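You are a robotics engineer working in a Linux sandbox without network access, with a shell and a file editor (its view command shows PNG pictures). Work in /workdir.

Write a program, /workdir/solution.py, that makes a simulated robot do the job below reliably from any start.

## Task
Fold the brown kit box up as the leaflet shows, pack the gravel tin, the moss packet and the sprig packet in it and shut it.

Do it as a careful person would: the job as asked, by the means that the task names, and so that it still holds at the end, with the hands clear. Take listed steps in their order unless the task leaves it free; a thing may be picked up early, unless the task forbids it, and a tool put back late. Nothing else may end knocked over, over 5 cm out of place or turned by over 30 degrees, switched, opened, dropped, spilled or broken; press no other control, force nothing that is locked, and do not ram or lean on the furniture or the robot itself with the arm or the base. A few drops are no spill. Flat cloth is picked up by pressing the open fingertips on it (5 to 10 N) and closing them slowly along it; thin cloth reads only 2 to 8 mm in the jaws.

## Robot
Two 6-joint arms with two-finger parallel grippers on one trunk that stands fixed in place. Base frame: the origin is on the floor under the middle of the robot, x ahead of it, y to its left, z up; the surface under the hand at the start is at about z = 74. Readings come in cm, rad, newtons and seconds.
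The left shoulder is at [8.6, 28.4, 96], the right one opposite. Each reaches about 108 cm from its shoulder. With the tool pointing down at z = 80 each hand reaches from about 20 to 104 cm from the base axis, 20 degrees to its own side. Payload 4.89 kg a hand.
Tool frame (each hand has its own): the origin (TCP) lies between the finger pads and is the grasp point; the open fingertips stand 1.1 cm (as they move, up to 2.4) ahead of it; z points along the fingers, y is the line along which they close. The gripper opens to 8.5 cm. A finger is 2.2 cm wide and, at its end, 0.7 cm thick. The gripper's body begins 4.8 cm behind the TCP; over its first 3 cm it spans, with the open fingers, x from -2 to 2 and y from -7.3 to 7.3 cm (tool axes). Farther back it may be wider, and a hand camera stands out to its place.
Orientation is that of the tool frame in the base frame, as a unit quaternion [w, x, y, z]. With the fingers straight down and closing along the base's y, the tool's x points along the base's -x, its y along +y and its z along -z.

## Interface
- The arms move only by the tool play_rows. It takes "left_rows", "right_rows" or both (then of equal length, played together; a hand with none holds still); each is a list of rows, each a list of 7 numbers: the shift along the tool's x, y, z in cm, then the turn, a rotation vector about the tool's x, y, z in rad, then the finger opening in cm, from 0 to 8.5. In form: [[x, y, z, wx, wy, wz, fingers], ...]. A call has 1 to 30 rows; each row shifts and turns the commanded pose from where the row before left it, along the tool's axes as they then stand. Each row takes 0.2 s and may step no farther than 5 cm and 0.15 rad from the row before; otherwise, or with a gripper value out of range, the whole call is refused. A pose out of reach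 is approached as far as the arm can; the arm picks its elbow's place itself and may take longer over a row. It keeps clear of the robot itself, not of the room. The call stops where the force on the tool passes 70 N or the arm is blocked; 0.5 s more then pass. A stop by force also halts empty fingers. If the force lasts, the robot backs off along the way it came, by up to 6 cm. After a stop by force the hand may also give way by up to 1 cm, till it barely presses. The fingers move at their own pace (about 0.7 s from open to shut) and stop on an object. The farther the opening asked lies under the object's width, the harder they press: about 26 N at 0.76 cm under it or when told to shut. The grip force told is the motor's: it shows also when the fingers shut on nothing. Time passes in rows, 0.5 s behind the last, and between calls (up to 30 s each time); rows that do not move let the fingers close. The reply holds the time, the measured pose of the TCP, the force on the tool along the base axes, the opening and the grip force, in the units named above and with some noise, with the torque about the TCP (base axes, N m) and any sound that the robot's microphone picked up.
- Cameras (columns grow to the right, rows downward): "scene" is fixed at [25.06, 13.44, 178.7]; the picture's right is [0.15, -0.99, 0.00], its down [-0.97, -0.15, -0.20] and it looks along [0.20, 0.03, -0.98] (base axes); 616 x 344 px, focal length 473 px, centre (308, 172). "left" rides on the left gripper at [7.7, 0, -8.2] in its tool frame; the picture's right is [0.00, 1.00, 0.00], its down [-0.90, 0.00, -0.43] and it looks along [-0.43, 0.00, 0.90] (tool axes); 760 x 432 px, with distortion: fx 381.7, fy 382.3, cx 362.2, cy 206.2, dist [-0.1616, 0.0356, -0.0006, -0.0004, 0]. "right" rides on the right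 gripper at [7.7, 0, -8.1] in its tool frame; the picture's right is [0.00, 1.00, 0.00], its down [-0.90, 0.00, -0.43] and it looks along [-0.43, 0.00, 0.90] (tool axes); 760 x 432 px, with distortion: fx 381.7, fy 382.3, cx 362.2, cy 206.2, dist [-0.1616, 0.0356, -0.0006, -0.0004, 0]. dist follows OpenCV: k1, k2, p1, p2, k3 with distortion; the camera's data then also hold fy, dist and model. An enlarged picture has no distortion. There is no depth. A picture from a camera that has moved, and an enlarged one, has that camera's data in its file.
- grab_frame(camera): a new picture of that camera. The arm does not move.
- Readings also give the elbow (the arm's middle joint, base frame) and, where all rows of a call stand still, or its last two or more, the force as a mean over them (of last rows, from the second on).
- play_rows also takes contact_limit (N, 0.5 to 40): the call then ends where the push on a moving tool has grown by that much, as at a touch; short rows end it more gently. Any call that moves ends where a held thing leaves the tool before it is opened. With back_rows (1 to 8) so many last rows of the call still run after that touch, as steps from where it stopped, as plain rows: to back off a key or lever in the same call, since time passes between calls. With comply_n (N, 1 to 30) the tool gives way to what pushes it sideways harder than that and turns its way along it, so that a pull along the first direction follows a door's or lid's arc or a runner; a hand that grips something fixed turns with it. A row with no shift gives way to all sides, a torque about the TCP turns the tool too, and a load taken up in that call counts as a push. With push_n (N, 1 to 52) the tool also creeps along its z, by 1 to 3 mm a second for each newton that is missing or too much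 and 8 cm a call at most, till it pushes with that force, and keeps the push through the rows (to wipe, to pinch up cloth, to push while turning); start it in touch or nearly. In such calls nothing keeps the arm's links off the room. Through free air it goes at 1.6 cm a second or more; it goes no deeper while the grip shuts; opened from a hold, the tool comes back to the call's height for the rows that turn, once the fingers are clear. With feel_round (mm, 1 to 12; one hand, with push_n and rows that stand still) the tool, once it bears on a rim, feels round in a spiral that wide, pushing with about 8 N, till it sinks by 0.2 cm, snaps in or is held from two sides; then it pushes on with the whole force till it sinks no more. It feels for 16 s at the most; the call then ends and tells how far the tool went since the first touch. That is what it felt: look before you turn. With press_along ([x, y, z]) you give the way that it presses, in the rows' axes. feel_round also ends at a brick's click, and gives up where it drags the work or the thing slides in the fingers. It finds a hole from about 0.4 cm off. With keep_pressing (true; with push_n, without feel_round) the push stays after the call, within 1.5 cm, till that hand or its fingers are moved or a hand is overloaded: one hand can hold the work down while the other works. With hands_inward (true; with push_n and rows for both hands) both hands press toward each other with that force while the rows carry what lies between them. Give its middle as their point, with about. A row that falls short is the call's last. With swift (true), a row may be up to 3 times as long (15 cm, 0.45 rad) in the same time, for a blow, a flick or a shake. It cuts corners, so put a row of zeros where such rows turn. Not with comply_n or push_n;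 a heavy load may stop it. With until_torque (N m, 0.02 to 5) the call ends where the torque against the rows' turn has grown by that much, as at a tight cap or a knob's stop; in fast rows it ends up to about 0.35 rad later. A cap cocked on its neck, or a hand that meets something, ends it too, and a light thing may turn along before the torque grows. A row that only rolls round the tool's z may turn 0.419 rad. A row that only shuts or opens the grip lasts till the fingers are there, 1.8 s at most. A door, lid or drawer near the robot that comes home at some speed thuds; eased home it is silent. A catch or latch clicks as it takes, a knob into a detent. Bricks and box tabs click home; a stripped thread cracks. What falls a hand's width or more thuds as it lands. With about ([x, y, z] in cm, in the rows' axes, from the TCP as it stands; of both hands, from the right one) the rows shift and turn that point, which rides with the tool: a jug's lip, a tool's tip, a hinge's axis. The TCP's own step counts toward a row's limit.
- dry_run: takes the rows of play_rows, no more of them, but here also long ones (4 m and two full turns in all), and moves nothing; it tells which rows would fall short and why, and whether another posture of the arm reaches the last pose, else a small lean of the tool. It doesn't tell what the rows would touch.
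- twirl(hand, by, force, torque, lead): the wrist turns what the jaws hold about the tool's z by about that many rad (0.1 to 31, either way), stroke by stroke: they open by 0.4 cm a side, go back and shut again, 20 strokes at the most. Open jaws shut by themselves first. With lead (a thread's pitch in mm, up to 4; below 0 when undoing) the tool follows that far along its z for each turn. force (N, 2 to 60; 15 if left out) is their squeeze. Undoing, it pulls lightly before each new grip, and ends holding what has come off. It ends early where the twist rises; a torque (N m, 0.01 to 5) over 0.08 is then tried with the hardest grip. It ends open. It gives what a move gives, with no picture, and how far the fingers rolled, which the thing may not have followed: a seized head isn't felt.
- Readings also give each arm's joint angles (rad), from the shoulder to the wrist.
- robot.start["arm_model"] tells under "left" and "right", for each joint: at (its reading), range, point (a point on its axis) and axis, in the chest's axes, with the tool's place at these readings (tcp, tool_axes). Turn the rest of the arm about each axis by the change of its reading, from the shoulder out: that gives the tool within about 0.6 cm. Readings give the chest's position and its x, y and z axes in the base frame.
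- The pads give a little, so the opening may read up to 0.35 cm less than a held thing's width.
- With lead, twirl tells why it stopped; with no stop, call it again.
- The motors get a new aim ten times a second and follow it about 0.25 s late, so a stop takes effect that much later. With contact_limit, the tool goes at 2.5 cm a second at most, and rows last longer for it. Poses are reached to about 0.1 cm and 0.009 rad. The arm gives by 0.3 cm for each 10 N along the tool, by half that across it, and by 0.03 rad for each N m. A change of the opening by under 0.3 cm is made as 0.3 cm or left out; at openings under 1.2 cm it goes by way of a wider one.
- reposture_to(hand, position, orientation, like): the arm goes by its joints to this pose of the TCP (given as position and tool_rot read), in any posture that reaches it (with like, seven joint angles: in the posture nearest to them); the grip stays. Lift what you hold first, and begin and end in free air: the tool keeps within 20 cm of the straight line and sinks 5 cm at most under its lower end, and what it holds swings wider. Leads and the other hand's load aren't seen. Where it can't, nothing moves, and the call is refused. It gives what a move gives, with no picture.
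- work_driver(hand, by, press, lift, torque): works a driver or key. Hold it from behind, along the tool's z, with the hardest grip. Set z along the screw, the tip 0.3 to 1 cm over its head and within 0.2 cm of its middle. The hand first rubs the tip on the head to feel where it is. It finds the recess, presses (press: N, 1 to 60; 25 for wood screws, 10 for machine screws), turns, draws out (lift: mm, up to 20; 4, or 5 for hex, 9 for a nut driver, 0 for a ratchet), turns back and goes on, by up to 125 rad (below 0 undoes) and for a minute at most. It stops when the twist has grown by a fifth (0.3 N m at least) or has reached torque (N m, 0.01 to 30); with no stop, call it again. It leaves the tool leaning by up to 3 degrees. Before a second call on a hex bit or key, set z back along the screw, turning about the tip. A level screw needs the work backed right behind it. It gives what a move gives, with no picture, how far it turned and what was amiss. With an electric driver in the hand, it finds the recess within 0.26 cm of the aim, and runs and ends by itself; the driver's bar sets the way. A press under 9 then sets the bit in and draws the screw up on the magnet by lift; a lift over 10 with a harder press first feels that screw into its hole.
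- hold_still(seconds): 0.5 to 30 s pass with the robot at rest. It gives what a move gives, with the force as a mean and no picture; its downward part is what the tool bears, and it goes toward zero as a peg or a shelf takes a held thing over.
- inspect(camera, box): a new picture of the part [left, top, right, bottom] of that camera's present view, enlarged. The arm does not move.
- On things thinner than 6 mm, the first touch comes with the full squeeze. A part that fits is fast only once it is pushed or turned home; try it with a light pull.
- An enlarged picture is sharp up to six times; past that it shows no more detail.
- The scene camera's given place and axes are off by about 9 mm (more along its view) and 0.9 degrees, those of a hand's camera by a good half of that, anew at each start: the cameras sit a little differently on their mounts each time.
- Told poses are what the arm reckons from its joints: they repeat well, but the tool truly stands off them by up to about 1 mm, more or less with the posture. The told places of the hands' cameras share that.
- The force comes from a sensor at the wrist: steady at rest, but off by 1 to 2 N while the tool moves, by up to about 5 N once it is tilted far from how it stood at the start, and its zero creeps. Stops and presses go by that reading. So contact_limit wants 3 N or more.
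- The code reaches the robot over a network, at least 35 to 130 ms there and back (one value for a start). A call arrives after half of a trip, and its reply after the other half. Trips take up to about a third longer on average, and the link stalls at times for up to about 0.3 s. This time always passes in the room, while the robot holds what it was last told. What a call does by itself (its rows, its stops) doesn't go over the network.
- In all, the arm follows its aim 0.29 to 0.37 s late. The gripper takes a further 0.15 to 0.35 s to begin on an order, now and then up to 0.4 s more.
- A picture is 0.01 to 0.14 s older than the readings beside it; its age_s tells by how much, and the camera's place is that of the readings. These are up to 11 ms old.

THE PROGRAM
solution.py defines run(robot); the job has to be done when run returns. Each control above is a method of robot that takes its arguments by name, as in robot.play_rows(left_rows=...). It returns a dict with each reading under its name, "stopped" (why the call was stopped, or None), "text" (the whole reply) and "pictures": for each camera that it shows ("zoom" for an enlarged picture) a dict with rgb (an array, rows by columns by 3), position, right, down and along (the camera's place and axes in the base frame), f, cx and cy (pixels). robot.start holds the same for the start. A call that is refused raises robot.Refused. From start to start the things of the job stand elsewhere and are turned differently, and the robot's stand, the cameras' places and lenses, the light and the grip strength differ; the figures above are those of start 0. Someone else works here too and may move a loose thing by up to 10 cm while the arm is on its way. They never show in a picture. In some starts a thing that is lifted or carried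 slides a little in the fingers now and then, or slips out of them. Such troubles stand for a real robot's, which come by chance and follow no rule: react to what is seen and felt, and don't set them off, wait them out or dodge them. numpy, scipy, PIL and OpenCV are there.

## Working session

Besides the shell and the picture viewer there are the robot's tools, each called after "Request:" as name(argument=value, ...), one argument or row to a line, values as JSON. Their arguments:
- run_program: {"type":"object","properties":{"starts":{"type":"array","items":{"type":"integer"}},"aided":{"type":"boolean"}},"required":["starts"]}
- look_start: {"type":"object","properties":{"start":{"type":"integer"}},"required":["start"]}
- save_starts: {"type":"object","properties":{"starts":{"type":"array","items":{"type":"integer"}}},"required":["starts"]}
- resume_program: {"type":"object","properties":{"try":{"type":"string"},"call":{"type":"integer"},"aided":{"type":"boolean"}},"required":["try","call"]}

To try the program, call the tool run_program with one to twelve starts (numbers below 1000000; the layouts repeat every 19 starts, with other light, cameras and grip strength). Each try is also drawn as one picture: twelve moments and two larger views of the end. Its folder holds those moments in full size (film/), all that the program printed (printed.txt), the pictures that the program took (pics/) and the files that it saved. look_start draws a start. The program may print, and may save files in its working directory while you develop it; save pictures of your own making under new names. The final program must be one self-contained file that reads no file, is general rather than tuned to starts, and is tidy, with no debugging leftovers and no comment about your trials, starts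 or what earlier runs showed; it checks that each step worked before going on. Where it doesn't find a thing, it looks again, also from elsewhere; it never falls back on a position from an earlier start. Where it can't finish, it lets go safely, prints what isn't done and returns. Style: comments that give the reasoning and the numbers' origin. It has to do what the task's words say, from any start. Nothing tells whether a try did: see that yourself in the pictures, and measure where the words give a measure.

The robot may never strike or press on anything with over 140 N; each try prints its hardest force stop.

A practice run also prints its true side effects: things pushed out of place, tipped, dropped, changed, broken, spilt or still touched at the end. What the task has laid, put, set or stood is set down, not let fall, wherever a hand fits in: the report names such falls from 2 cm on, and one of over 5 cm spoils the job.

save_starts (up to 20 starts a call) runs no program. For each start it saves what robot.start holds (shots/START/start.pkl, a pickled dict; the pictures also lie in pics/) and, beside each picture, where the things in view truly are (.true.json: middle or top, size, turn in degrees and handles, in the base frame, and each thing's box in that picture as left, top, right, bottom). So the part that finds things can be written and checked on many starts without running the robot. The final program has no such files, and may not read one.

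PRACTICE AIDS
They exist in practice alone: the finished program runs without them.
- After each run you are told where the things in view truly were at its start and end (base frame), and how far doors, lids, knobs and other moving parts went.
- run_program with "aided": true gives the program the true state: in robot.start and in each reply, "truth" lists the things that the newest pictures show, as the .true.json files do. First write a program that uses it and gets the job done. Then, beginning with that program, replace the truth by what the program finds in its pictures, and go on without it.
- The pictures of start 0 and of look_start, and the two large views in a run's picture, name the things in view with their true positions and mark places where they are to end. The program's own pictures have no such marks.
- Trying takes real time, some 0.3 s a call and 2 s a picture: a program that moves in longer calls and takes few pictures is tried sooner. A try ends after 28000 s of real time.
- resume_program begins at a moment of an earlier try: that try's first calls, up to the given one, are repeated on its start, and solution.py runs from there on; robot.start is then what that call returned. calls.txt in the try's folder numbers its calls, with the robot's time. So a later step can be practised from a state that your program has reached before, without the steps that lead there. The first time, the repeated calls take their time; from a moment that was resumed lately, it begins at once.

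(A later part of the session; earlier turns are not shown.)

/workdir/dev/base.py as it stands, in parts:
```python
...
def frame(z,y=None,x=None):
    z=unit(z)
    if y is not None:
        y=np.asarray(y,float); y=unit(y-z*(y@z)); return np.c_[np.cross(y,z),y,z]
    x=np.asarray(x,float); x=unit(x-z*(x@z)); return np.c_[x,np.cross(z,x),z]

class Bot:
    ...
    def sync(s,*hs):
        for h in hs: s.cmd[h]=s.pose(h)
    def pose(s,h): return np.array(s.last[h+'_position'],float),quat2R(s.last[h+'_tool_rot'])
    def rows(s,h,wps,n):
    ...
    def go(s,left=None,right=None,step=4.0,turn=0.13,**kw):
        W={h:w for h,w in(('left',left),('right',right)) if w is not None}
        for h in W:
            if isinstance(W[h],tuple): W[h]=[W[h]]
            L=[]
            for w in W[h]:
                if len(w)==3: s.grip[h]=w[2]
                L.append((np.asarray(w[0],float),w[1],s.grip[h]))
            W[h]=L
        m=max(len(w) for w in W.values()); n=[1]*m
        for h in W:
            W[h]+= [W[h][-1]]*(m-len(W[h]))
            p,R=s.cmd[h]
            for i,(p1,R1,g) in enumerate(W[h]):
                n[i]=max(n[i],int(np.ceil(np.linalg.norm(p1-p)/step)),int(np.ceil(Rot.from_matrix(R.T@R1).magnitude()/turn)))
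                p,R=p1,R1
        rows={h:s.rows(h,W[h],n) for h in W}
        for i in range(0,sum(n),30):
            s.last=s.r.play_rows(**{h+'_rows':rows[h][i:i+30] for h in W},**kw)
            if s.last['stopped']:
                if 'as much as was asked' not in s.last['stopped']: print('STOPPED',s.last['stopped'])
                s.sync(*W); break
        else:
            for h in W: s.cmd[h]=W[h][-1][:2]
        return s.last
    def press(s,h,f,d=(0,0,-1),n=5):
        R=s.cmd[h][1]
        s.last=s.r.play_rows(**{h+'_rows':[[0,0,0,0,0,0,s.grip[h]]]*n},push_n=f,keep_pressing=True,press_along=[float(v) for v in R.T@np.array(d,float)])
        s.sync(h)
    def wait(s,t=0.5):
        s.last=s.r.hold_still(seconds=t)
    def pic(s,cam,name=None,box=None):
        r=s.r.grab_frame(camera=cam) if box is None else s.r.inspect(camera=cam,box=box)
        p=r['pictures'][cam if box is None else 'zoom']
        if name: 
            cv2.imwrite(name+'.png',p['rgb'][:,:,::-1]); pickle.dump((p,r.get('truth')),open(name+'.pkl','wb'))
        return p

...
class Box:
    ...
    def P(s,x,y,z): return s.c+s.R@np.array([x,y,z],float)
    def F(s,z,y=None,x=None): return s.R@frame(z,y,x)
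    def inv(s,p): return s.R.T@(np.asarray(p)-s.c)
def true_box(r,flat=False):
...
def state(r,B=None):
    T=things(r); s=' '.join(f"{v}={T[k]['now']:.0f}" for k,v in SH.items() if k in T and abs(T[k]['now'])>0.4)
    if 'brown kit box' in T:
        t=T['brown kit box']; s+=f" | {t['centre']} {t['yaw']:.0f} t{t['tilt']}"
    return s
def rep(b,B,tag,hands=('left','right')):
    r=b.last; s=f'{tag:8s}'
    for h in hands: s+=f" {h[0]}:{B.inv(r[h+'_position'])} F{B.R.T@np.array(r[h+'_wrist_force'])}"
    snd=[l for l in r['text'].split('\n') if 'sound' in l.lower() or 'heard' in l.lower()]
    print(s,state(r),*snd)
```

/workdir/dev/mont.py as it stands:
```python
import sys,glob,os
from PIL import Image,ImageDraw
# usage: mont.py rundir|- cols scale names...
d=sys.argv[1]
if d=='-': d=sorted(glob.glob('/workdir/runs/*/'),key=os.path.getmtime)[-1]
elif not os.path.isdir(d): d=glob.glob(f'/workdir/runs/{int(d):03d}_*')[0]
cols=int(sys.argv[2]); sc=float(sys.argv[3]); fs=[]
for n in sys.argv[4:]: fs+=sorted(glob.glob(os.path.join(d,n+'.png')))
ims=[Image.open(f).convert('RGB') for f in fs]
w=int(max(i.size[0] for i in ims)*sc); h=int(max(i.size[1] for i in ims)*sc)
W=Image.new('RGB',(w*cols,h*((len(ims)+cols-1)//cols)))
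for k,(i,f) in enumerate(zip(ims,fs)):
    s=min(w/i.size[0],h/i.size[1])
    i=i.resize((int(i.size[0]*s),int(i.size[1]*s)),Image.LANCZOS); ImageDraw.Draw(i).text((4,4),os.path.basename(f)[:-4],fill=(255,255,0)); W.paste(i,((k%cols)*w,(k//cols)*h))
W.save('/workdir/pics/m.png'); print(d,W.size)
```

```bash
cd /workdir; cat runs/006_start0/calls.txt | head -6; cat > dev/t1.py <<'E'
def run(robot):
    b=Bot(robot); B=Box([42.49,22.5],np.radians(-8.43)); R=['right']
    b.grip['right']=0
    ph=np.radians(6)
    Rf=B.F([-np.sin(ph),0,-np.cos(ph)],y=[-1,0,0]); tip=np.array([0,-4.25,1.1])
    at=lambda x,y,z:(B.P(x,y,z)-Rf@tip,Rf)
    b.go(right=(b.cmd['right'][0]+[0,0,5],b.cmd['right'][1],8.5))
    b.go(right=at(15,-6,3))
    b.go(right=at(15,-6,0.6))
    b.go(right=at(15,-6,-0.5),step=0.1,contact_limit=3); 
    def r2(t): print(B.inv(b.pose('right')[0]+b.pose('right')[1]@tip),end=' '); rep(b,B,t,R)
    r2('touch')
    z=B.inv(b.pose('right')[0]+b.pose('right')[1]@tip)[2]
    for x in (14.5,14.3,14.1):
        b.go(right=at(x,-6,z),step=0.1); r2(f'in{x}')
    L=5.3-0.35
    for k,th in enumerate([2,4,6,10,15,20,30,40,50,60]):
        a=np.radians(th)
        b.go(right=at(9.15+L*np.cos(a),-6,z+L*np.sin(a)),step=0.2); r2(f'{th}')
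    b.pic('right','r1')
    b.go(right=at(16,-6,6),step=0.5); r2('away')
    b.wait(5); r2('5s')
E
cat dev/base.py dev/t1.py > solution.py
```

```text
1 3.5 s play_rows
2 4.5 s play_rows
3 6.7 s play_rows
4 8.3 s play_rows
5 8.4 s grab_frame
6 9.2 s play_rows
```

Request:
resume_program(
  try="006_start0",
  call=5,
  aided=true,
)

```text
start 0: the program ran to its end; ended at 42 s after 20 calls; force stops 0; side effects: refill is still touched; picture: runs/007_start0/film.png
truly, at the start (base frame, cm): brown kit box middle [42.5, 22.5, 74.1], turned -8.0 degrees; gravel tin middle [48.6, -15.0, 75.0], turned -128.0 degrees; brown kit box inside top [42.5, 22.7, 74.3], turned -8.0 degrees; moss packet middle [36.6, -18.9, 75.0], turned 28.0 degrees; sprig packet middle [67.0, -2.5, 75.0], turned -123.0 degrees; leaflet middle [77.9, 28.3, 87.3], turned -91.0 degrees; brown kit box right lid wing middle [56.8, 45.1, 74.1], turned to 0.0 degrees (shut 90.0, open 0.0); brown kit box right back ear middle [56.0, 32.9, 74.1], turned to 0.0 degrees (shut 90.0, open 0.0); brown kit box lid middle [46.0, 46.4, 74.1], turned to 0.0 degrees (shut 90.0, open 0.0); brown kit box back wall middle [44.3, 34.7, 74.1], turned to -0.0 degrees (shut 90.0, open 0.0); brown kit box right side middle [54.2, 20.8, 74.1], turned to 0.0 degrees (shut 90.0, open 0.0); brown kit box lid flap middle [47.7, 57.6, 74.1], turned to 0.0 degrees (shut 90.0, open 0.0); brown kit box right front ear middle [52.4, 8.6, 74.1], turned to -0.0 degrees (shut 90.0, open 0.0); brown kit box left lid wing middle [35.4, 48.3, 74.1], turned to 0.0 degrees (shut 90.0, open 0.0); brown kit box left back ear middle [32.6, 36.4, 74.1], turned to 0.0 degrees (shut 90.0, open 0.0); brown kit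 box inner wall middle [39.8, 4.4, 74.1], turned to -0.0 degrees (shut 90.0, open 0.0)
truly, at the end (base frame, cm): brown kit box middle [42.4, 22.6, 74.1], turned -9.0 degrees; gravel tin middle [48.6, -15.0, 75.0], turned -128.0 degrees; brown kit box inside top [42.5, 22.7, 74.3], turned -9.0 degrees; moss packet middle [36.6, -18.9, 75.0], turned 28.0 degrees; sprig packet middle [67.0, -2.5, 75.0], turned -123.0 degrees; brown kit box back wall middle [44.3, 34.7, 74.1], turned to 0.1 degrees (shut 90.0, open 0.0); brown kit box right side middle [54.1, 20.7, 74.2], turned to 0.1 degrees (shut 90.0, open 0.0); brown kit box right front ear middle [52.2, 8.6, 74.2], turned to -0.0 degrees (shut 90.0, open 0.0); brown kit box right back ear middle [56.0, 32.9, 74.2], turned to 0.1 degrees (shut 90.0, open 0.0); brown kit box left back ear middle [32.7, 36.5, 74.2], turned to 0.7 degrees (shut 90.0, open 0.0); brown kit box left side middle [30.8, 24.4, 74.2], turned to 0.1 degrees (shut 90.0, open 0.0); brown kit box front wall middle [40.5, 10.4, 74.2], turned to 0.0 degrees (shut 90.0, open 0.0); brown kit box lid middle [46.1, 46.4, 74.2], turned to -0.1 degrees (shut 90.0, open 0.0); brown kit box wall top middle [40.1, 7.4, 74.2], turned to -0.0 degrees (shut 90.0, open 0.0); brown kit box inner wall middle [39.6, 4.5, 74.2], turned to -0.0 degrees (shut 90.0, open 0.0); brown kit box right lid wing middle [56.9, 45.1, 74.2], turned to -0.0 degrees (shut 90.0, open 0.0)
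truly, parts that move: brown kit box right lid wing turns from 90 (shut) to 0 (open) degrees: 0 at the start, 0 to 0 on the way, -0 at the end; brown kit box right back ear turns from 90 (shut) to 0 (open) degrees: 0 at the start, 0 to 0.1 on the way, 0.1 at the end; brown kit box lid turns from 90 (shut) to 0 (open) degrees: 0 at the start, -0.1 to 0 on the way, -0.1 at the end; brown kit box back wall turns from 90 (shut) to 0 (open) degrees: -0 at the start, -0 to 0.6 on the way, 0.1 at the end; brown kit box right side turns from 90 (shut) to 0 (open) degrees: 0 at the start, 0 to 10.7 on the way, 0.1 at the end; brown kit box lid flap turns from 90 (shut) to 0 (open) degrees: 0 at the start, 0 to 0 on the way, 0 at the end; brown kit box right front ear turns from 90 (shut) to 0 (open) degrees: -0 at the start, -0 to -0 on the way, -0 at the end; brown kit box left lid wing turns from 90 (shut) to 0 (open) degrees: 0 at the start, 0 to 0 on the way, 0 at the end
[15.   -6.    0.01] touch    r:[10.89 -6.    1.54] F[-0.48 -0.17  0.2 ]  | [42.5, 22.5, 74.1] -8 t0
[14.51 -6.02  0.02] in14.5   r:[10.39 -6.01  1.55] F[-0.2  -0.03  0.  ]  | [42.5, 22.5, 74.1] -8 t0
[14.34 -6.02  0.04] in14.3   r:[10.22 -6.03  1.56] F[1.45 1.12 0.  ]  | [42.5, 22.5, 74.1] -8 t0
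[14.31 -6.04  0.01] in14.1   r:[10.18 -6.03  1.52] F[6.25 0.12 0.4 ]  | [42.5, 22.5, 74.1] -9 t0
[14.25 -6.05  0.12] 2        r:[10.13 -6.04  1.64] F[ 6.33  0.23 -0.6 ] RS=1 | [42.5, 22.5, 74.1] -9 t0
[14.23 -6.06  0.28] 4        r:[10.12 -6.05  1.81] F[ 5.53 -0.49 -1.5 ] RS=3 | [42.5, 22.5, 74.1] -9 t0
[14.21 -6.07  0.44] 6        r:[10.1  -6.07  1.97] F[ 5.18 -0.14 -1.9 ] RS=5 | [42.5, 22.5, 74.1] -9 t0
[14.13 -6.08  0.74] 10       r:[10.02 -6.07  2.27] F[ 5.26 -0.03 -2.4 ] RS=8 | [42.4, 22.5, 74.1] -9 t0
[14.05 -6.07  1.21] 15       r:[ 9.93 -6.05  2.73] F[ 6.77 -1.32 -2.4 ] RS=11 LBE=1 BW=1 | [42.4, 22.6, 74.2] -9 t1
[13.81 -6.01  1.64] 20       r:[ 9.7  -6.01  3.17] F[ 0.41 -0.04 -0.3 ] LBE=1 | [42.4, 22.6, 74.1] -9 t0
[13.4  -5.98  2.47] 30       r:[ 9.29 -5.98  4.  ] F[ 0.11 -0.08 -0.2 ] LBE=1 | [42.4, 22.6, 74.1] -9 t0
[12.92 -5.98  3.13] 40       r:[ 8.8  -5.98  4.66] F[ 0.08  0.11 -0.4 ] LBE=1 | [42.4, 22.6, 74.1] -9 t0
[12.31 -6.04  3.74] 50       r:[ 8.19 -6.04  5.27] F[ 0.13 -0.18 -0.3 ] LBE=1 | [42.4, 22.6, 74.1] -9 t0
[11.63 -6.    4.25] 60       r:[ 7.51 -6.    5.78] F[-0.03 -0.51 -0.4 ] LBE=1 | [42.4, 22.6, 74.1] -9 t0
[15.99 -5.98  5.89] away     r:[11.88 -5.98  7.42] F[ 0.   0.  -0.1] LBE=1 | [42.4, 22.6, 74.1] -9 t0
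[15.99 -5.98  5.88] 5s       r:[11.88 -5.98  7.41] F[ 0.13 -0.18  0.1 ] LBE=1 | [42.4, 22.6, 74.1] -9 t0
```

```bash
cd /workdir; cat > dev/t1.py <<'E'
def run(robot):
    b=Bot(robot); B=true_box(robot.start,True); R=['right']
    t=np.radians(25)
    Rh=B.F([np.sin(t),0,-np.cos(t)],y=[0,1,0])
    ph=np.radians(3)
    Rf=B.F([-np.sin(ph),0,-np.cos(ph)],y=[-1,0,0]); tip=np.array([0,-4.25,1.1])
    at=lambda x,y,z:(B.P(x,y,z)-Rf@tip,Rf)
    b.go(left=(B.P(-6,0,8),Rh,8.5),right=at(15,0,10))
    b.go(left=(B.P(-6,0,2.3),Rh),right=at(15,0,0.6))
    b.go(left=(B.P(-6,0,1),Rh),step=0.1,contact_limit=4)
    b.press('left',40); rep(b,B,'press')
    b.pic('scene','s0')
    b.go(right=at(15,0,-0.5),step=0.1,contact_limit=3); 
    def r2(t):
        q=B.inv(b.pose('right')[0]+b.pose('right')[1]@tip); F=B.R.T@np.array(b.last['right_wrist_force'])
        print(q,'tau %.1f'%(-(q[0]-9.15)*F[2]+(q[2]-0.15)*F[0]),F,t,state(b.last))
    r2('touch')
    z=B.inv(b.pose('right')[0]+b.pose('right')[1]@tip)[2]
    for x in (14.3,13.7):
        b.go(right=at(x,0,z),step=0.1); r2(f'in{x}')
    L=5.3-0.75
    for k,th in enumerate([3,6,10,15,20,25,30,40,50,60,70]):
        a=np.radians(th)
        b.go(right=at(9.15+L*np.cos(a),0,z+L*np.sin(a)),step=0.2); r2(f'{th}')
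    b.pic('right','r1')
    b.go(right=at(16,0,4),step=0.5); r2('away')
    b.wait(5); r2('5s')
E
cat dev/base.py dev/t1.py > solution.py
```

```text
(no output)
```

Request:
run_program(
  starts=[0],
  aided=true,
)

```text
start 0: the program ran to its end; ended at 51 s after 24 calls; force stops 0; side effects: none; picture: runs/008_start0/film.png
truly, at the start (base frame, cm): brown kit box middle [42.5, 22.5, 74.1], turned -8.0 degrees; gravel tin middle [48.6, -15.0, 75.0], turned -128.0 degrees; brown kit box inside top [42.5, 22.7, 74.3], turned -8.0 degrees; moss packet middle [36.6, -18.9, 75.0], turned 28.0 degrees; sprig packet middle [67.0, -2.5, 75.0], turned -123.0 degrees; leaflet middle [77.9, 28.3, 87.3], turned -91.0 degrees; brown kit box right lid wing middle [56.8, 45.1, 74.1], turned to 0.0 degrees (shut 90.0, open 0.0); brown kit box right back ear middle [56.0, 32.9, 74.1], turned to 0.0 degrees (shut 90.0, open 0.0); brown kit box lid middle [46.0, 46.4, 74.1], turned to 0.0 degrees (shut 90.0, open 0.0); brown kit box back wall middle [44.3, 34.7, 74.1], turned to -0.0 degrees (shut 90.0, open 0.0); brown kit box right side middle [54.2, 20.8, 74.1], turned to 0.0 degrees (shut 90.0, open 0.0); brown kit box lid flap middle [47.7, 57.6, 74.1], turned to 0.0 degrees (shut 90.0, open 0.0); brown kit box right front ear middle [52.4, 8.6, 74.1], turned to -0.0 degrees (shut 90.0, open 0.0); brown kit box left lid wing middle [35.4, 48.3, 74.1], turned to 0.0 degrees (shut 90.0, open 0.0); brown kit box left back ear middle [32.6, 36.4, 74.1], turned to 0.0 degrees (shut 90.0, open 0.0); brown kit box inner wall middle [39.8, 4.4, 74.1], turned to -0.0 degrees (shut 90.0, open 0.0)
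truly, at the end (base frame, cm): brown kit box middle [42.5, 22.5, 74.1], turned -8.0 degrees; gravel tin middle [48.6, -15.0, 75.0], turned -128.0 degrees; brown kit box inside top [42.5, 22.7, 74.3], turned -8.0 degrees; moss packet middle [36.6, -18.9, 75.0], turned 28.0 degrees; sprig packet middle [67.0, -2.5, 75.0], turned -123.0 degrees; brown kit box left side middle [30.8, 24.2, 74.1], turned to 0.0 degrees (shut 90.0, open 0.0); brown kit box right side middle [54.2, 20.8, 74.1], turned to 0.0 degrees (shut 90.0, open 0.0); brown kit box back wall middle [44.3, 34.7, 74.1], turned to -0.0 degrees (shut 90.0, open 0.0); brown kit box left back ear middle [32.6, 36.4, 74.1], turned to 0.0 degrees (shut 90.0, open 0.0); brown kit box front wall middle [40.7, 10.3, 74.1], turned to -0.0 degrees (shut 90.0, open 0.0); brown kit box left front ear middle [29.0, 12.1, 74.1], turned to -0.0 degrees (shut 90.0, open 0.0); brown kit box right front ear middle [52.4, 8.6, 74.1], turned to -0.0 degrees (shut 90.0, open 0.0); brown kit box right back ear middle [56.0, 32.9, 74.1], turned to 0.0 degrees (shut 90.0, open 0.0); brown kit box wall top middle [40.2, 7.4, 74.1], turned to -0.0 degrees (shut 90.0, open 0.0); brown kit box inner wall middle [39.8, 4.4, 74.1], turned to -0.0 degrees (shut 90.0, open 0.0); leaflet middle [77.9, 28.3, 87.3], turned -91.0 degrees
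truly, parts that move: brown kit box right lid wing turns from 90 (shut) to 0 (open) degrees: 0 at the start, 0 to 0 on the way, 0 at the end; brown kit box right back ear turns from 90 (shut) to 0 (open) degrees: 0 at the start, 0 to 0 on the way, 0 at the end; brown kit box lid turns from 90 (shut) to 0 (open) degrees: 0 at the start, 0 to 0 on the way, 0 at the end; brown kit box back wall turns from 90 (shut) to 0 (open) degrees: -0 at the start, -0 to -0 on the way, -0 at the end; brown kit box right side turns from 90 (shut) to 0 (open) degrees: 0 at the start, 0 to 0 on the way, 0 at the end; brown kit box lid flap turns from 90 (shut) to 0 (open) degrees: 0 at the start, 0 to 0 on the way, 0 at the end; brown kit box right front ear turns from 90 (shut) to 0 (open) degrees: -0 at the start, -0 to -0 on the way, -0 at the end; brown kit box left lid wing turns from 90 (shut) to 0 (open) degrees: 0 at the start, 0 to 0 on the way, 0 at the end
press    l:[-5.35  0.56  8.33] F[-0.14  0.28  0.9 ] r:[10.79  0.04  8.2 ] F[-0.08 -0.11 -0.1 ]  | [42.5, 22.5, 74.1] -8 t0
[15.02  0.08  5.77] tau -0.6 [-0.1  -0.01  0.  ] touch  | [42.5, 22.5, 74.1] -8 t0
[14.12 -0.02 12.3 ] tau 1.9 [ 0.11 -0.08 -0.1 ] in14.3  | [42.5, 22.5, 74.1] -8 t0
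[13.47  0.01 12.25] tau 0.9 [-0.03  0.2  -0.3 ] in13.7  | [42.5, 22.5, 74.1] -8 t0
[13.47 -0.01 12.48] tau 0.0 [-0.07 -0.21 -0.2 ] 3  | [42.5, 22.5, 74.1] -8 t0
[13.49 -0.01 12.69] tau 2.2 [ 0.07  0.21 -0.3 ] 6  | [42.5, 22.5, 74.1] -8 t0
[13.36 -0.02 12.98] tau -2.5 [-0.2  -0.03  0.  ] 10  | [42.5, 22.5, 74.1] -8 t0
[13.35  0.09 13.43] tau 1.9 [-0.01  0.1  -0.5 ] 15  | [42.5, 22.5, 74.1] -8 t0
[13.18  0.02 13.78] tau 0.9 [ 0.13 -0.18  0.2 ] 20  | [42.5, 22.5, 74.1] -8 t0
[13.07 -0.01 14.1 ] tau -0.2 [-0.07 -0.21 -0.2 ] 25  | [42.5, 22.5, 74.1] -8 t0
[12.88  0.05 14.52] tau 0.4 [ 0.   0.  -0.1] 30  | [42.5, 22.5, 74.1] -8 t0
[12.45 -0.01 15.16] tau 0.7 [ 0.04 -0.3   0.  ] 40  | [42.5, 22.5, 74.1] -8 t0
[11.84  0.02 15.73] tau 4.1 [ 0.21 -0.07 -0.3 ] 50  | [42.5, 22.5, 74.1] -8 t0
[11.15  0.02 16.21] tau 3.6 [ 0.17 -0.48 -0.4 ] 60  | [42.5, 22.5, 74.1] -8 t0
[10.53  0.03 16.55] tau 3.1 [ 0.21 -0.07  0.3 ] 70  | [42.5, 22.5, 74.1] -8 t0
[15.74  0.08 10.46] tau -4.1 [-0.14 -0.42  0.4 ] away  | [42.5, 22.5, 74.1] -8 t0
[15.78 -0.01 10.46] tau -0.9 [ 0.17 -0.48  0.4 ] 5s  | [42.5, 22.5, 74.1] -8 t0
```

```bash
cd /workdir; cat > dev/t1.py <<'E'
def run(robot):
    b=Bot(robot); B=true_box(robot.start,True); R=['right']
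    t=np.radians(25)
    Rh=B.F([np.sin(t),0,-np.cos(t)],y=[0,1,0])
    ph=np.radians(3)
    Rf=B.F([-np.sin(ph),0,-np.cos(ph)],y=[-1,0,0]); tip=np.array([0,-4.25,1.1])
    at=lambda x,y,z:(B.P(x,y,z)-Rf@tip,Rf)
    r=robot.dry_run(left_rows=b.rows('left',[(B.P(-6,0,8),Rh,8.5)],[20]),right_rows=b.rows('right',[(*at(15,0,10),8.5)],[20]))
    print(r)
    b.go(left=(B.P(-6,0,8),Rh,8.5),right=at(15,0,10))
    print(b.last['text']); b.pic('scene','s0')
E
cat dev/base.py dev/t1.py > solution.py
```

```text
(no output)
```

Request:
run_program(
  starts=[0],
)

```text
start 0: the program crashed; ended at 0 s after 0 calls; force stops 0; side effects: none; picture: runs/009_start0/film.png
truly, at the start (base frame, cm): brown kit box middle [42.5, 22.5, 74.1], turned -8.0 degrees; gravel tin middle [48.6, -15.0, 75.0], turned -128.0 degrees; brown kit box inside top [42.5, 22.7, 74.3], turned -8.0 degrees; moss packet middle [36.6, -18.9, 75.0], turned 28.0 degrees; sprig packet middle [67.0, -2.5, 75.0], turned -123.0 degrees; leaflet middle [77.9, 28.3, 87.3], turned -91.0 degrees; brown kit box right lid wing middle [56.8, 45.1, 74.1], turned to 0.0 degrees (shut 90.0, open 0.0); brown kit box right back ear middle [56.0, 32.9, 74.1], turned to 0.0 degrees (shut 90.0, open 0.0); brown kit box lid middle [46.0, 46.4, 74.1], turned to 0.0 degrees (shut 90.0, open 0.0); brown kit box back wall middle [44.3, 34.7, 74.1], turned to -0.0 degrees (shut 90.0, open 0.0); brown kit box right side middle [54.2, 20.8, 74.1], turned to 0.0 degrees (shut 90.0, open 0.0); brown kit box lid flap middle [47.7, 57.6, 74.1], turned to 0.0 degrees (shut 90.0, open 0.0); brown kit box right front ear middle [52.4, 8.6, 74.1], turned to -0.0 degrees (shut 90.0, open 0.0); brown kit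 box left lid wing middle [35.4, 48.3, 74.1], turned to 0.0 degrees (shut 90.0, open 0.0); brown kit box left back ear middle [32.6, 36.4, 74.1], turned to 0.0 degrees (shut 90.0, open 0.0); brown kit box inner wall middle [39.8, 4.4, 74.1], turned to -0.0 degrees (shut 90.0, open 0.0)
truly, at the end (base frame, cm): brown kit box middle [42.5, 22.5, 74.1], turned -8.0 degrees; gravel tin middle [48.6, -15.0, 75.0], turned -128.0 degrees; brown kit box inside top [42.5, 22.7, 74.3], turned -8.0 degrees; moss packet middle [36.6, -18.9, 75.0], turned 28.0 degrees; sprig packet middle [67.0, -2.5, 75.0], turned -123.0 degrees; leaflet middle [77.9, 28.3, 87.3], turned -91.0 degrees; brown kit box right lid wing middle [56.8, 45.1, 74.1], turned to 0.0 degrees (shut 90.0, open 0.0); brown kit box right back ear middle [56.0, 32.9, 74.1], turned to 0.0 degrees (shut 90.0, open 0.0); brown kit box lid middle [46.0, 46.4, 74.1], turned to 0.0 degrees (shut 90.0, open 0.0); brown kit box back wall middle [44.3, 34.7, 74.1], turned to -0.0 degrees (shut 90.0, open 0.0); brown kit box right side middle [54.2, 20.8, 74.1], turned to 0.0 degrees (shut 90.0, open 0.0); brown kit box lid flap middle [47.7, 57.6, 74.1], turned to 0.0 degrees (shut 90.0, open 0.0); brown kit box right front ear middle [52.4, 8.6, 74.1], turned to -0.0 degrees (shut 90.0, open 0.0); brown kit box left lid wing middle [35.4, 48.3, 74.1], turned to 0.0 degrees (shut 90.0, open 0.0); brown kit box left back ear middle [32.6, 36.4, 74.1], turned to 0.0 degrees (shut 90.0, open 0.0); brown kit box inner wall middle [39.8, 4.4, 74.1], turned to -0.0 degrees (shut 90.0, open 0.0)
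truly, parts that move: brown kit box right lid wing turns from 90 (shut) to 0 (open) degrees: 0 at the start, 0 to 0 on the way, 0 at the end; brown kit box right back ear turns from 90 (shut) to 0 (open) degrees: 0 at the start, 0 to 0 on the way, 0 at the end; brown kit box lid turns from 90 (shut) to 0 (open) degrees: 0 at the start, 0 to 0 on the way, 0 at the end; brown kit box back wall turns from 90 (shut) to 0 (open) degrees: -0 at the start, -0 to -0 on the way, -0 at the end; brown kit box right side turns from 90 (shut) to 0 (open) degrees: 0 at the start, 0 to 0 on the way, 0 at the end; brown kit box lid flap turns from 90 (shut) to 0 (open) degrees: 0 at the start, 0 to 0 on the way, 0 at the end; brown kit box right front ear turns from 90 (shut) to 0 (open) degrees: -0 at the start, -0 to -0 on the way, -0 at the end; brown kit box left lid wing turns from 90 (shut) to 0 (open) degrees: 0 at the start, 0 to 0 on the way, 0 at the end
Traceback (most recent call last):
  File "solution.py", line 105, in run
    b=Bot(robot); B=true_box(robot.start,True); R=['right']
                    ~~~~~~~~^^^^^^^^^^^^^^^^^^
  File "solution.py", line 85, in true_box
    T=things(r); A=[(0,0)]; B=[T['brown kit box']['centre'][:2]]
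  File "solution.py", line 76, in things
    t=r['truth']
      ~^^^^^^^^^
KeyError: 'truth'
```

View /workdir/runs/008_start0/s0.png

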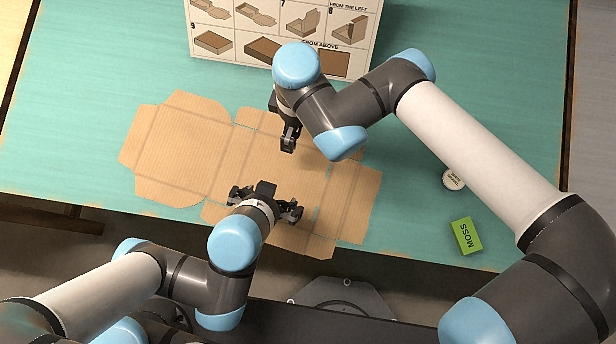

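Request:
run_program(
  starts=[0],
  aided=true,
)

```text
start 0: the program ran to its end; ended at 3 s after 3 calls; force stops 0; side effects: none; picture: runs/010_start0/film.png
truly, at the start (base frame, cm): brown kit box middle [42.5, 22.5, 74.1], turned -8.0 degrees; gravel tin middle [48.6, -15.0, 75.0], turned -128.0 degrees; brown kit box inside top [42.5, 22.7, 74.3], turned -8.0 degrees; moss packet middle [36.6, -18.9, 75.0], turned 28.0 degrees; sprig packet middle [67.0, -2.5, 75.0], turned -123.0 degrees; leaflet middle [77.9, 28.3, 87.3], turned -91.0 degrees; brown kit box right lid wing middle [56.8, 45.1, 74.1], turned to 0.0 degrees (shut 90.0, open 0.0); brown kit box right back ear middle [56.0, 32.9, 74.1], turned to 0.0 degrees (shut 90.0, open 0.0); brown kit box lid middle [46.0, 46.4, 74.1], turned to 0.0 degrees (shut 90.0, open 0.0); brown kit box back wall middle [44.3, 34.7, 74.1], turned to -0.0 degrees (shut 90.0, open 0.0); brown kit box right side middle [54.2, 20.8, 74.1], turned to 0.0 degrees (shut 90.0, open 0.0); brown kit box lid flap middle [47.7, 57.6, 74.1], turned to 0.0 degrees (shut 90.0, open 0.0); brown kit box right front ear middle [52.4, 8.6, 74.1], turned to -0.0 degrees (shut 90.0, open 0.0); brown kit box left lid wing middle [35.4, 48.3, 74.1], turned to 0.0 degrees (shut 90.0, open 0.0); brown kit box left back ear middle [32.6, 36.4, 74.1], turned to 0.0 degrees (shut 90.0, open 0.0); brown kit box inner wall middle [39.8, 4.4, 74.1], turned to -0.0 degrees (shut 90.0, open 0.0)
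truly, at the end (base frame, cm): brown kit box middle [42.5, 22.5, 74.1], turned -8.0 degrees; gravel tin middle [48.6, -15.0, 75.0], turned -128.0 degrees; brown kit box inside top [42.5, 22.7, 74.3], turned -8.0 degrees; moss packet middle [36.6, -18.9, 75.0], turned 28.0 degrees; sprig packet middle [67.0, -2.5, 75.0], turned -123.0 degrees; brown kit box left side middle [30.8, 24.2, 74.1], turned to 0.0 degrees (shut 90.0, open 0.0); brown kit box right side middle [54.2, 20.8, 74.1], turned to 0.0 degrees (shut 90.0, open 0.0); brown kit box back wall middle [44.3, 34.7, 74.1], turned to -0.0 degrees (shut 90.0, open 0.0); brown kit box left back ear middle [32.6, 36.4, 74.1], turned to 0.0 degrees (shut 90.0, open 0.0); brown kit box front wall middle [40.7, 10.3, 74.1], turned to -0.0 degrees (shut 90.0, open 0.0); brown kit box right back ear middle [56.0, 32.9, 74.1], turned to 0.0 degrees (shut 90.0, open 0.0); brown kit box right front ear middle [52.4, 8.6, 74.1], turned to -0.0 degrees (shut 90.0, open 0.0); brown kit box left front ear middle [29.0, 12.1, 74.1], turned to -0.0 degrees (shut 90.0, open 0.0); brown kit box wall top middle [40.2, 7.4, 74.1], turned to -0.0 degrees (shut 90.0, open 0.0); brown kit box inner wall middle [39.8, 4.4, 74.1], turned to -0.0 degrees (shut 90.0, open 0.0); leaflet middle [77.9, 28.3, 87.3], turned -91.0 degrees
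truly, parts that move: brown kit box right lid wing turns from 90 (shut) to 0 (open) degrees: 0 at the start, 0 to 0 on the way, 0 at the end; brown kit box right back ear turns from 90 (shut) to 0 (open) degrees: 0 at the start, 0 to 0 on the way, 0 at the end; brown kit box lid turns from 90 (shut) to 0 (open) degrees: 0 at the start, 0 to 0 on the way, 0 at the end; brown kit box back wall turns from 90 (shut) to 0 (open) degrees: -0 at the start, -0 to -0 on the way, -0 at the end; brown kit box right side turns from 90 (shut) to 0 (open) degrees: 0 at the start, 0 to 0 on the way, 0 at the end; brown kit box lid flap turns from 90 (shut) to 0 (open) degrees: 0 at the start, 0 to 0 on the way, 0 at the end; brown kit box right front ear turns from 90 (shut) to 0 (open) degrees: -0 at the start, -0 to -0 on the way, -0 at the end; brown kit box left lid wing turns from 90 (shut) to 0 (open) degrees: 0 at the start, 0 to 0 on the way, 0 at the end
37.3, 74.1], 'now': 0.0, 'shut_open': [90.0, 0.0]}, {'name': 'brown kit box back wall', 'centre': [44.3, 34.7, 74.1], 'moves': 'turns', 'axis': [0.99, -0.15, 0.0], 'pivot': [43.9, 32.1, 74.1], 'now': -0.0, 'shut_open': [90.0, 0.0]}, {'name': 'brown kit box right side', 'centre': [54.2, 20.8, 74.1], 'moves': 'turns', 'axis': [-0.15, -0.99, 0.0], 'pivot': [51.5, 21.2, 74.1], 'now': 0.0, 'shut_open': [90.0, 0.0]}, {'name': 'brown kit box lid flap', 'centre': [47.7, 57.6, 74.1], 'handles': [[47.9, 59.1, 74.1]], 'moves': 'turns', 'axis': [0.99, -0.15, 0.0], 'pivot': [47.4, 55.4, 74.1], 'now': 0.0, 'shut_open': [90.0, 0.0]}, {'name': 'brown kit box right front ear', 'centre': [52.4, 8.6, 74.1], 'handles': [[51.6, 6.5, 74.1]], 'moves': 'turns', 'axis': [-0.99, 0.15, 0.0], 'pivot': [52.9, 11.5, 74.1], 'now': -0.0, 'shut_open': [90.0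, 0.0]}, {'name': 'brown kit box left lid wing', 'centre': [35.4, 48.3, 74.1], 'handles': [[34.0, 49.8, 74.1]], 'moves': 'turns', 'axis': [0.15, 0.99, 0.0], 'pivot': [37.4, 47.7, 74.1], 'now': 0.0, 'shut_open': [90.0, 0.0]}, {'name': 'brown kit box left back ear', 'centre': [32.6, 36.4, 74.1], 'handles': [[34.0, 38.4, 74.1]], 'moves': 'turns', 'axis': [0.99, -0.15, 0.0], 'pivot': [32.1, 33.5, 74.1], 'now': 0.0, 'shut_open': [90.0, 0.0]}, {'name': 'brown kit box inner wall', 'centre': [39.8, 4.4, 74.1], 'handles': [[39.5, 2.6, 74.1]], 'moves': 'turns', 'axis': [-0.99, 0.15, 0.0], 'pivot': [40.2, 7.0, 74.1], 'now': -0.0, 'shut_open': [90.0, 0.0]}], 'pictures': {}}
time_s: 2.9
left_position: [37.26, 23.83, 82.64]
left_tool_rot: [0.212, 0.069, 0.975, -0.014]
left_wrist_force: [0.3, 0.8, 0.4]
left_moment: [-0.06, 0.11, -0.1]
left_grip_width: 8.51
left_finger_force: 0.1
left_joint angles: [0.15, 0.098, 0.0, 2.777, 3.3, 1.576, 0.009]
left_elbow: [10.0, 40.7, 138.31]
left hand out of reach, approached as far as the arm can: row 11 (row 11: the arm would meet the robot's body; short by 1.0 cm and 0.017 rad)
right_position: [53.13, 20.96, 85.29]
right_tool_rot: [-0.017, -0.653, 0.757, 0.019]
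right_wrist_force: [-0.6, 0.2, 0.4]
right_moment: [0.0, -0.09, 0.0]
right_grip_width: 8.51
right_finger_force: 0.1
right_joint angles: [0.745, 0.843, 0.0, 1.107, 1.916, 1.532, -0.679]
right_elbow: [28.9, -19.99, 124.31]
left joints allow a turn about the tool's z of: [2.967, -2.967]
right joints allow a turn about the tool's z of: [3.665, -2.269]
chest position: [0.01, 0.02, 95.99]
chest axes: [[1.0, 0.0001, 0.0], [-0.0001, 1.0, -0.0001], [0.0, 0.0001, 1.0]]
```

```bash
cd /workdir; python3 - <<'E'
s=open('dev/base.py').read()
s=s.replace("""                s.sync(*W); break
""","""                s.sync(*W); break
            if 'out of reach' in s.last['text']:
                raise RuntimeError([l for l in s.last['text'].split('\\n') if 'out of reach' in l])
""")
open('dev/base.py','w').write(s)
E
cat > dev/t1.py <<'E'
def run(robot):
    b=Bot(robot); B=true_box(robot.start,True); R=['right']
    t=np.radians(30)
    Rh=B.F([0,-np.sin(t),-np.cos(t)],y=[1,0,0])
    ph=np.radians(3)
    Rf=B.F([-np.sin(ph),0,-np.cos(ph)],y=[-1,0,0]); tip=np.array([0,-4.25,1.1]); Y=-4
    at=lambda x,y,z:(B.P(x,y,z)-Rf@tip,Rf)
    b.go(left=(B.P(-2,4,8),Rh,8.5),right=at(15,Y,10))
    b.go(left=(B.P(-2,4,2.3),Rh),right=at(15,Y,0.6))
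    b.go(left=(B.P(-2,4,1),Rh),step=0.1,contact_limit=4)
    b.press('left',40); rep(b,B,'press')
    b.pic('scene','s0')
    b.go(right=at(15,Y,-0.5),step=0.1,contact_limit=3); 
    def r2(t):
        q=B.inv(b.pose('right')[0]+b.pose('right')[1]@tip); F=B.R.T@np.array(b.last['right_wrist_force'])
        print(q,'tau %.1f'%(-(q[0]-9.15)*F[2]+(q[2]-0.15)*F[0]),F,t,state(b.last))
    r2('touch')
    z=B.inv(b.pose('right')[0]+b.pose('right')[1]@tip)[2]
    for x in (14.3,13.7):
        b.go(right=at(x,Y,z),step=0.1); r2(f'in{x}')
    L=5.3-0.75
    for k,th in enumerate([3,6,10,15,20,25,30,40,50,60,70]):
        a=np.radians(th)
        b.go(right=at(9.15+L*np.cos(a),Y,z+L*np.sin(a)),step=0.2); r2(f'{th}')
    b.pic('right','r1')
    b.go(right=at(16,Y,4),step=0.5); r2('away')
    b.wait(5); r2('5s')
E
cat dev/base.py dev/t1.py > solution.py
```

```text
(no output)
```

Request:
run_program(
  starts=[0],
  aided=true,
)

```text
start 0: the program ran to its end; ended at 38 s after 22 calls; force stops 0; side effects: refill is still touched; picture: runs/011_start0/film.png
truly, at the start (base frame, cm): brown kit box middle [42.5, 22.5, 74.1], turned -8.0 degrees; gravel tin middle [48.6, -15.0, 75.0], turned -128.0 degrees; brown kit box inside top [42.5, 22.7, 74.3], turned -8.0 degrees; moss packet middle [36.6, -18.9, 75.0], turned 28.0 degrees; sprig packet middle [67.0, -2.5, 75.0], turned -123.0 degrees; leaflet middle [77.9, 28.3, 87.3], turned -91.0 degrees; brown kit box right lid wing middle [56.8, 45.1, 74.1], turned to 0.0 degrees (shut 90.0, open 0.0); brown kit box right back ear middle [56.0, 32.9, 74.1], turned to 0.0 degrees (shut 90.0, open 0.0); brown kit box lid middle [46.0, 46.4, 74.1], turned to 0.0 degrees (shut 90.0, open 0.0);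 brown kit box back wall middle [44.3, 34.7, 74.1], turned to -0.0 degrees (shut 90.0, open 0.0); brown kit box right side middle [54.2, 20.8, 74.1], turned to 0.0 degrees (shut 90.0, open 0.0); brown kit box lid flap middle [47.7, 57.6, 74.1], turned to 0.0 degrees (shut 90.0, open 0.0); brown kit box right front ear middle [52.4, 8.6, 74.1], turned to -0.0 degrees (shut 90.0, open 0.0); brown kit box left lid wing middle [35.4, 48.3, 74.1], turned to 0.0 degrees (shut 90.0, open 0.0); brown kit box left back ear middle [32.6, 36.4, 74.1], turned to 0.0 degrees (shut 90.0, open 0.0); brown kit box inner wall middle [39.8, 4.4, 74.1], turned to -0.0 degrees (shut 90.0, open 0.0)
truly, at the end (base frame, cm): brown kit box middle [42.4, 22.5, 74.1], turned -9.0 degrees; gravel tin middle [48.6, -15.0, 75.0], turned -128.0 degrees; brown kit box inside top [42.5, 22.7, 74.3], turned -9.0 degrees; moss packet middle [36.6, -18.9, 75.0], turned 28.0 degrees; sprig packet middle [67.0, -2.5, 75.0], turned -123.0 degrees; brown kit box right side middle [53.8, 20.8, 75.5], turned to 29.5 degrees (shut 90.0, open 0.0); brown kit box back wall middle [44.3, 34.7, 74.1], turned to 0.2 degrees (shut 90.0, open 0.0); brown kit box right front ear middle [51.9, 8.7, 75.5], turned to -0.0 degrees (shut 90.0, open 0.0); brown kit box left side middle [30.8, 24.3, 74.2], turned to 0.1 degrees (shut 90.0, open 0.0); brown kit box left back ear middle [32.6, 36.4, 74.2], turned to 0.1 degrees (shut 90.0, open 0.0); brown kit box front wall middle [40.6, 10.3, 74.2], turned to -0.0 degrees (shut 90.0, open 0.0); brown kit box right back ear middle [55.6, 32.9, 75.4], turned to 0.1 degrees (shut 90.0, open 0.0); brown kit box wall top middle [40.1, 7.4, 74.2], turned to -0.0 degrees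 (shut 90.0, open 0.0); brown kit box left front ear middle [28.9, 12.2, 74.2], turned to -0.0 degrees (shut 90.0, open 0.0); brown kit box inner wall middle [39.7, 4.5, 74.2], turned to -0.0 degrees (shut 90.0, open 0.0); brown kit box lid middle [46.1, 46.4, 74.2], turned to -0.1 degrees (shut 90.0, open 0.0)
truly, parts that move: brown kit box right lid wing turns from 90 (shut) to 0 (open) degrees: 0 at the start, 0 to 0 on the way, 0 at the end; brown kit box right back ear turns from 90 (shut) to 0 (open) degrees: 0 at the start, 0 to 0.1 on the way, 0.1 at the end; brown kit box lid turns from 90 (shut) to 0 (open) degrees: 0 at the start, -0.1 to 0 on the way, -0.1 at the end; brown kit box back wall turns from 90 (shut) to 0 (open) degrees: -0 at the start, -0 to 0.2 on the way, 0.2 at the end; brown kit box right side turns from 90 (shut) to 0 (open) degrees: 0 at the start, 0 to 64.1 on the way, 29.5 at the end; brown kit box lid flap turns from 90 (shut) to 0 (open) degrees: 0 at the start, 0 to 0 on the way, 0 at the end; brown kit box right front ear turns from 90 (shut) to 0 (open) degrees: -0 at the start, -0 to -0 on the way, -0 at the end; brown kit box left lid wing turns from 90 (shut) to 0 (open) degrees: 0 at the start, 0 to 0 on the way, 0 at the end
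press    l:[-1.99  4.    1.68] F[-6.07 -4.03 41.4 ] r:[10.75 -4.01  1.93] F[ 0.11 -0.08  0.  ]  | [42.5, 22.5, 74.1] -8 t0
[14.97 -4.05 -0.01] tau -1.2 [ 0.13 -0.18  0.2 ] touch  | [42.5, 22.5, 74.1] -8 t0
[14.34 -3.9  -0.02] tau -5.3 [0.47 0.27 1.  ] in14.3  | [42.5, 22.5, 74.1] -8 t0
[14.31 -3.92  0.03] tau -0.7 [14.66  1.36 -0.2 ] in13.7 RS=1 | [42.5, 22.5, 74.1] -8 t0
[14.27 -3.93  0.24] tau 3.3 [14.16  1.29 -0.4 ] 3 RS=3 | [42.5, 22.5, 74.1] -9 t0
[14.24 -3.94  0.44] tau 9.6 [12.15  0.59 -1.2 ] 6 RS=5 | [42.5, 22.5, 74.1] -9 t0
[14.21 -3.93  0.76] tau 13.2 [14.25  1.4  -0.9 ] 10 RS=9 | [42.5, 22.5, 74.1] -9 t0
[14.12 -3.92  1.11] tau 22.1 [14.25  1.4  -1.7 ] 15 RS=13 | [42.5, 22.5, 74.1] -9 t0
[14.02 -3.94  1.48] tau 25.2 [13.84  1.44 -1.4 ] 20 RS=17 | [42.4, 22.5, 74.1] -9 t0
[13.84 -3.95  1.93] tau 25.3 [13.92  1.56 -0.1 ] 25 RS=22 | [42.4, 22.5, 74.1] -9 t0
[13.64 -3.97  2.35] tau 25.2 [13.31 -0.45  0.9 ] 30 RS=27 | [42.4, 22.5, 74.1] -9 t0
[13.19 -3.96  3.08] tau 24.5 [12.09  0.28  2.7 ] 40 RS=36 | [42.4, 22.5, 74.1] -9 t0
[12.66 -3.95  3.69] tau 26.2 [11.46 -1.64  4.1 ] 50 RS=45 | [42.4, 22.5, 74.1] -9 t0
[11.94 -3.94  4.31] tau 23.9 [10.04  0.48  6.4 ] 60 RS=55 | [42.4, 22.5, 74.1] -9 t0
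[11.24 -3.94  4.72] tau 23.9 [ 9.3  -2.06  8.9 ] 70 RS=64 | [42.4, 22.5, 74.1] -9 t0
[16.06 -3.9   3.81] tau -2.9 [-0.41  0.04  0.2 ] away RS=30 | [42.4, 22.5, 74.1] -9 t0
[16.07 -3.9   3.82] tau -1.1 [-0.31  0.05  0.  ] 5s RS=30 | [42.4, 22.5, 74.1] -9 t0
```

```bash
cd /workdir
cat > dev/steps.py <<'E'

rad=np.radians
def tipz(w): return 1.09+0.92*(np.sqrt(5.705**2-(w/2-0.5)**2)-4.3)
def W(B,p,R,w,side=0,dx=0):
    """waypoint: fingertip point (inner tip edge of finger on tool-y side `side`) at box point p; R in box frame"""
    Rw=B.R@R
    return (B.P(*p)-Rw@np.array([dx,side*w/2,tipz(w)]),Rw,w)
def tip(b,B,h,side=0,dx=0):
    p,R=b.pose(h); w=b.grip[h]
    return B.inv(p+R@np.array([dx,side*w/2,tipz(w)]))
def log(b,B,h,t,side=0):
    print(f'{t:7s}',tip(b,B,h,side),np.round(B.R.T@np.array(b.last[h+'_wrist_force']),1),state(b.last),*[l for l in b.last['text'].split('\n') if 'sound' in l.lower() or 'hear' in l.lower()])
def hold(b,B,h,x,y,lean,f=40,w=8.5,high=8):
    t=rad(lean); sg=np.sign(lean)
    R=frame([0,-np.sin(t),-np.cos(t)],x=[0,sg,0])
    b.go(**{h:[W(B,(x,y,high),R,w),W(B,(x,y,1.4),R,w)]})
    b.go(**{h:W(B,(x,y,-0.2),R,w)},step=0.15,contact_limit=4)
    b.press(h,f)
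def up(b,h,d):
    p,R=b.cmd[h]; b.go(**{h:(p+[0,0,d],R)})
def lift(b,B,h,hinge,out,L,R0,top=70,pre=0.7,lean=3,dbg=False):
    """hinge: (x,y) point on hinge; out: unit outward; R0 vertical tool with y along +-out"""
    o=np.array([*out,0.]); H=np.array([*hinge,0.]); Z=np.array([0,0,1.])
    side=int(np.sign(R0[:,1]@o))
    R=Rot.from_rotvec(np.cross(Z,o)*rad(lean)).as_matrix()@R0
    w=lambda r,z:W(B,H+r*o+z*Z,R,8.5,side)
    b.go(**{h:[w(L+0.7,9),w(L+0.7,0.6)]})
    b.go(**{h:w(L+0.7,-0.05)},step=0.1,contact_limit=3)
    z=tip(b,B,h,side)[2]
    r=L-0.12-pre
    b.go(**{h:w(r,z)},step=0.25)
    if dbg:
        for a in np.arange(10,top+1,10):
            b.go(**{h:[w(r*np.cos(a),z+r*np.sin(a)) for a in rad([a-7.5,a-5,a-2.5,a])]},step=0.5); log(b,B,h,f'l{a}',side)
    else:
        b.go(**{h:[w(r*np.cos(a),z+r*np.sin(a)) for a in rad(np.linspace(0,top,25)[1:])]},step=0.5)
        log(b,B,h,'lifted',side)
    return w,side
def overfold(b,B,h,w,side,L,end,top=70):
    a=rad(top)
    b.go(**{h:[w(L*np.cos(a)+0.8,L*np.sin(a)+0.3),w(L+0.5,L*np.sin(a)),w(L+0.5,1.0)]},step=1.5)
    log(b,B,h,'out',side)
    path=[w(L*np.cos(a)+0.15*np.sin(a),max(1.0,L*np.sin(a)-1.1)) for a in rad(np.arange(30,91,7.5))]
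    r=L-1.1
    path+=[w(r*np.cos(a)+0.15*np.sin(a),0.15+r*np.sin(a)-0.15*np.cos(a)) for a in rad(np.linspace(90,end,7)[1:])]
    b.go(**{h:path},step=1); log(b,B,h,'over',side)
    b.go(**{h:path[::-1][1:7]+[w(1.5,L-1),w(1.5,9)]},step=1.5); log(b,B,h,'free',side)
def ear(b,B,h,sx,sy,end,r=4.3,z=2.5):
    H=np.array([9.15*sx,9.35*sy,z])
    d=lambda a:np.array([-sx*np.sin(a),sy*np.cos(a),0]); n=lambda a:np.array([sx*np.cos(a),sy*np.sin(a),0])
    ne=n(rad(end)); R=frame([0,0,-1],x=ne if sy<0 else -ne)
    def w(a,gap=0,dz=0):
        sup=1.1*abs(n(a)@R[:,0])+1.25*abs(n(a)@R[:,1])
        return W(B,H+r*d(a)+(0.15+sup+gap)*n(a)+[0,0,dz],R,0)
    b.go(**{h:[w(0,1,6),w(0,1)]})
    b.go(**{h:[w(a) for a in rad(np.linspace(0,end,18))]},step=1); log(b,B,h,'ear')
    b.go(**{h:[w(a) for a in rad(np.linspace(end,80,6))]+[w(rad(80),0.3,6)]},step=2); log(b,B,h,'free')
E
cat > dev/t1.py <<'E'
def run(robot):
    b=Bot(robot); B=true_box(robot.start,True)
    R0=frame([0,0,-1],x=[0,-1,0])
    hold(b,B,'left',0,4,30,w=6)
    b.pic('scene')
    w,s=lift(b,B,'right',(9.15,-4),(1,0),5.3,R0); overfold(b,B,'right',w,s,5.3,125)
    w,s=lift(b,B,'right',(-9.15,-4),(-1,0),5.3,R0); overfold(b,B,'right',w,s,5.3,132)
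    b.pic('scene','s0')
    ear(b,B,'right',1,-1,128)
    ear(b,B,'right',-1,-1,135)
    b.pic('scene','s1')
    up(b,'left',8); hold(b,B,'left',0,22,30,f=20)
    ear(b,B,'right',1,1,128)
    ear(b,B,'right',-1,1,135)
    b.pic('scene','s2')
E
cat > mk.sh <<'E'
cd /workdir; cat dev/base.py dev/steps.py dev/${1:-t1}.py > solution.py
E
sh mk.sh
```

```text
(no output)
```

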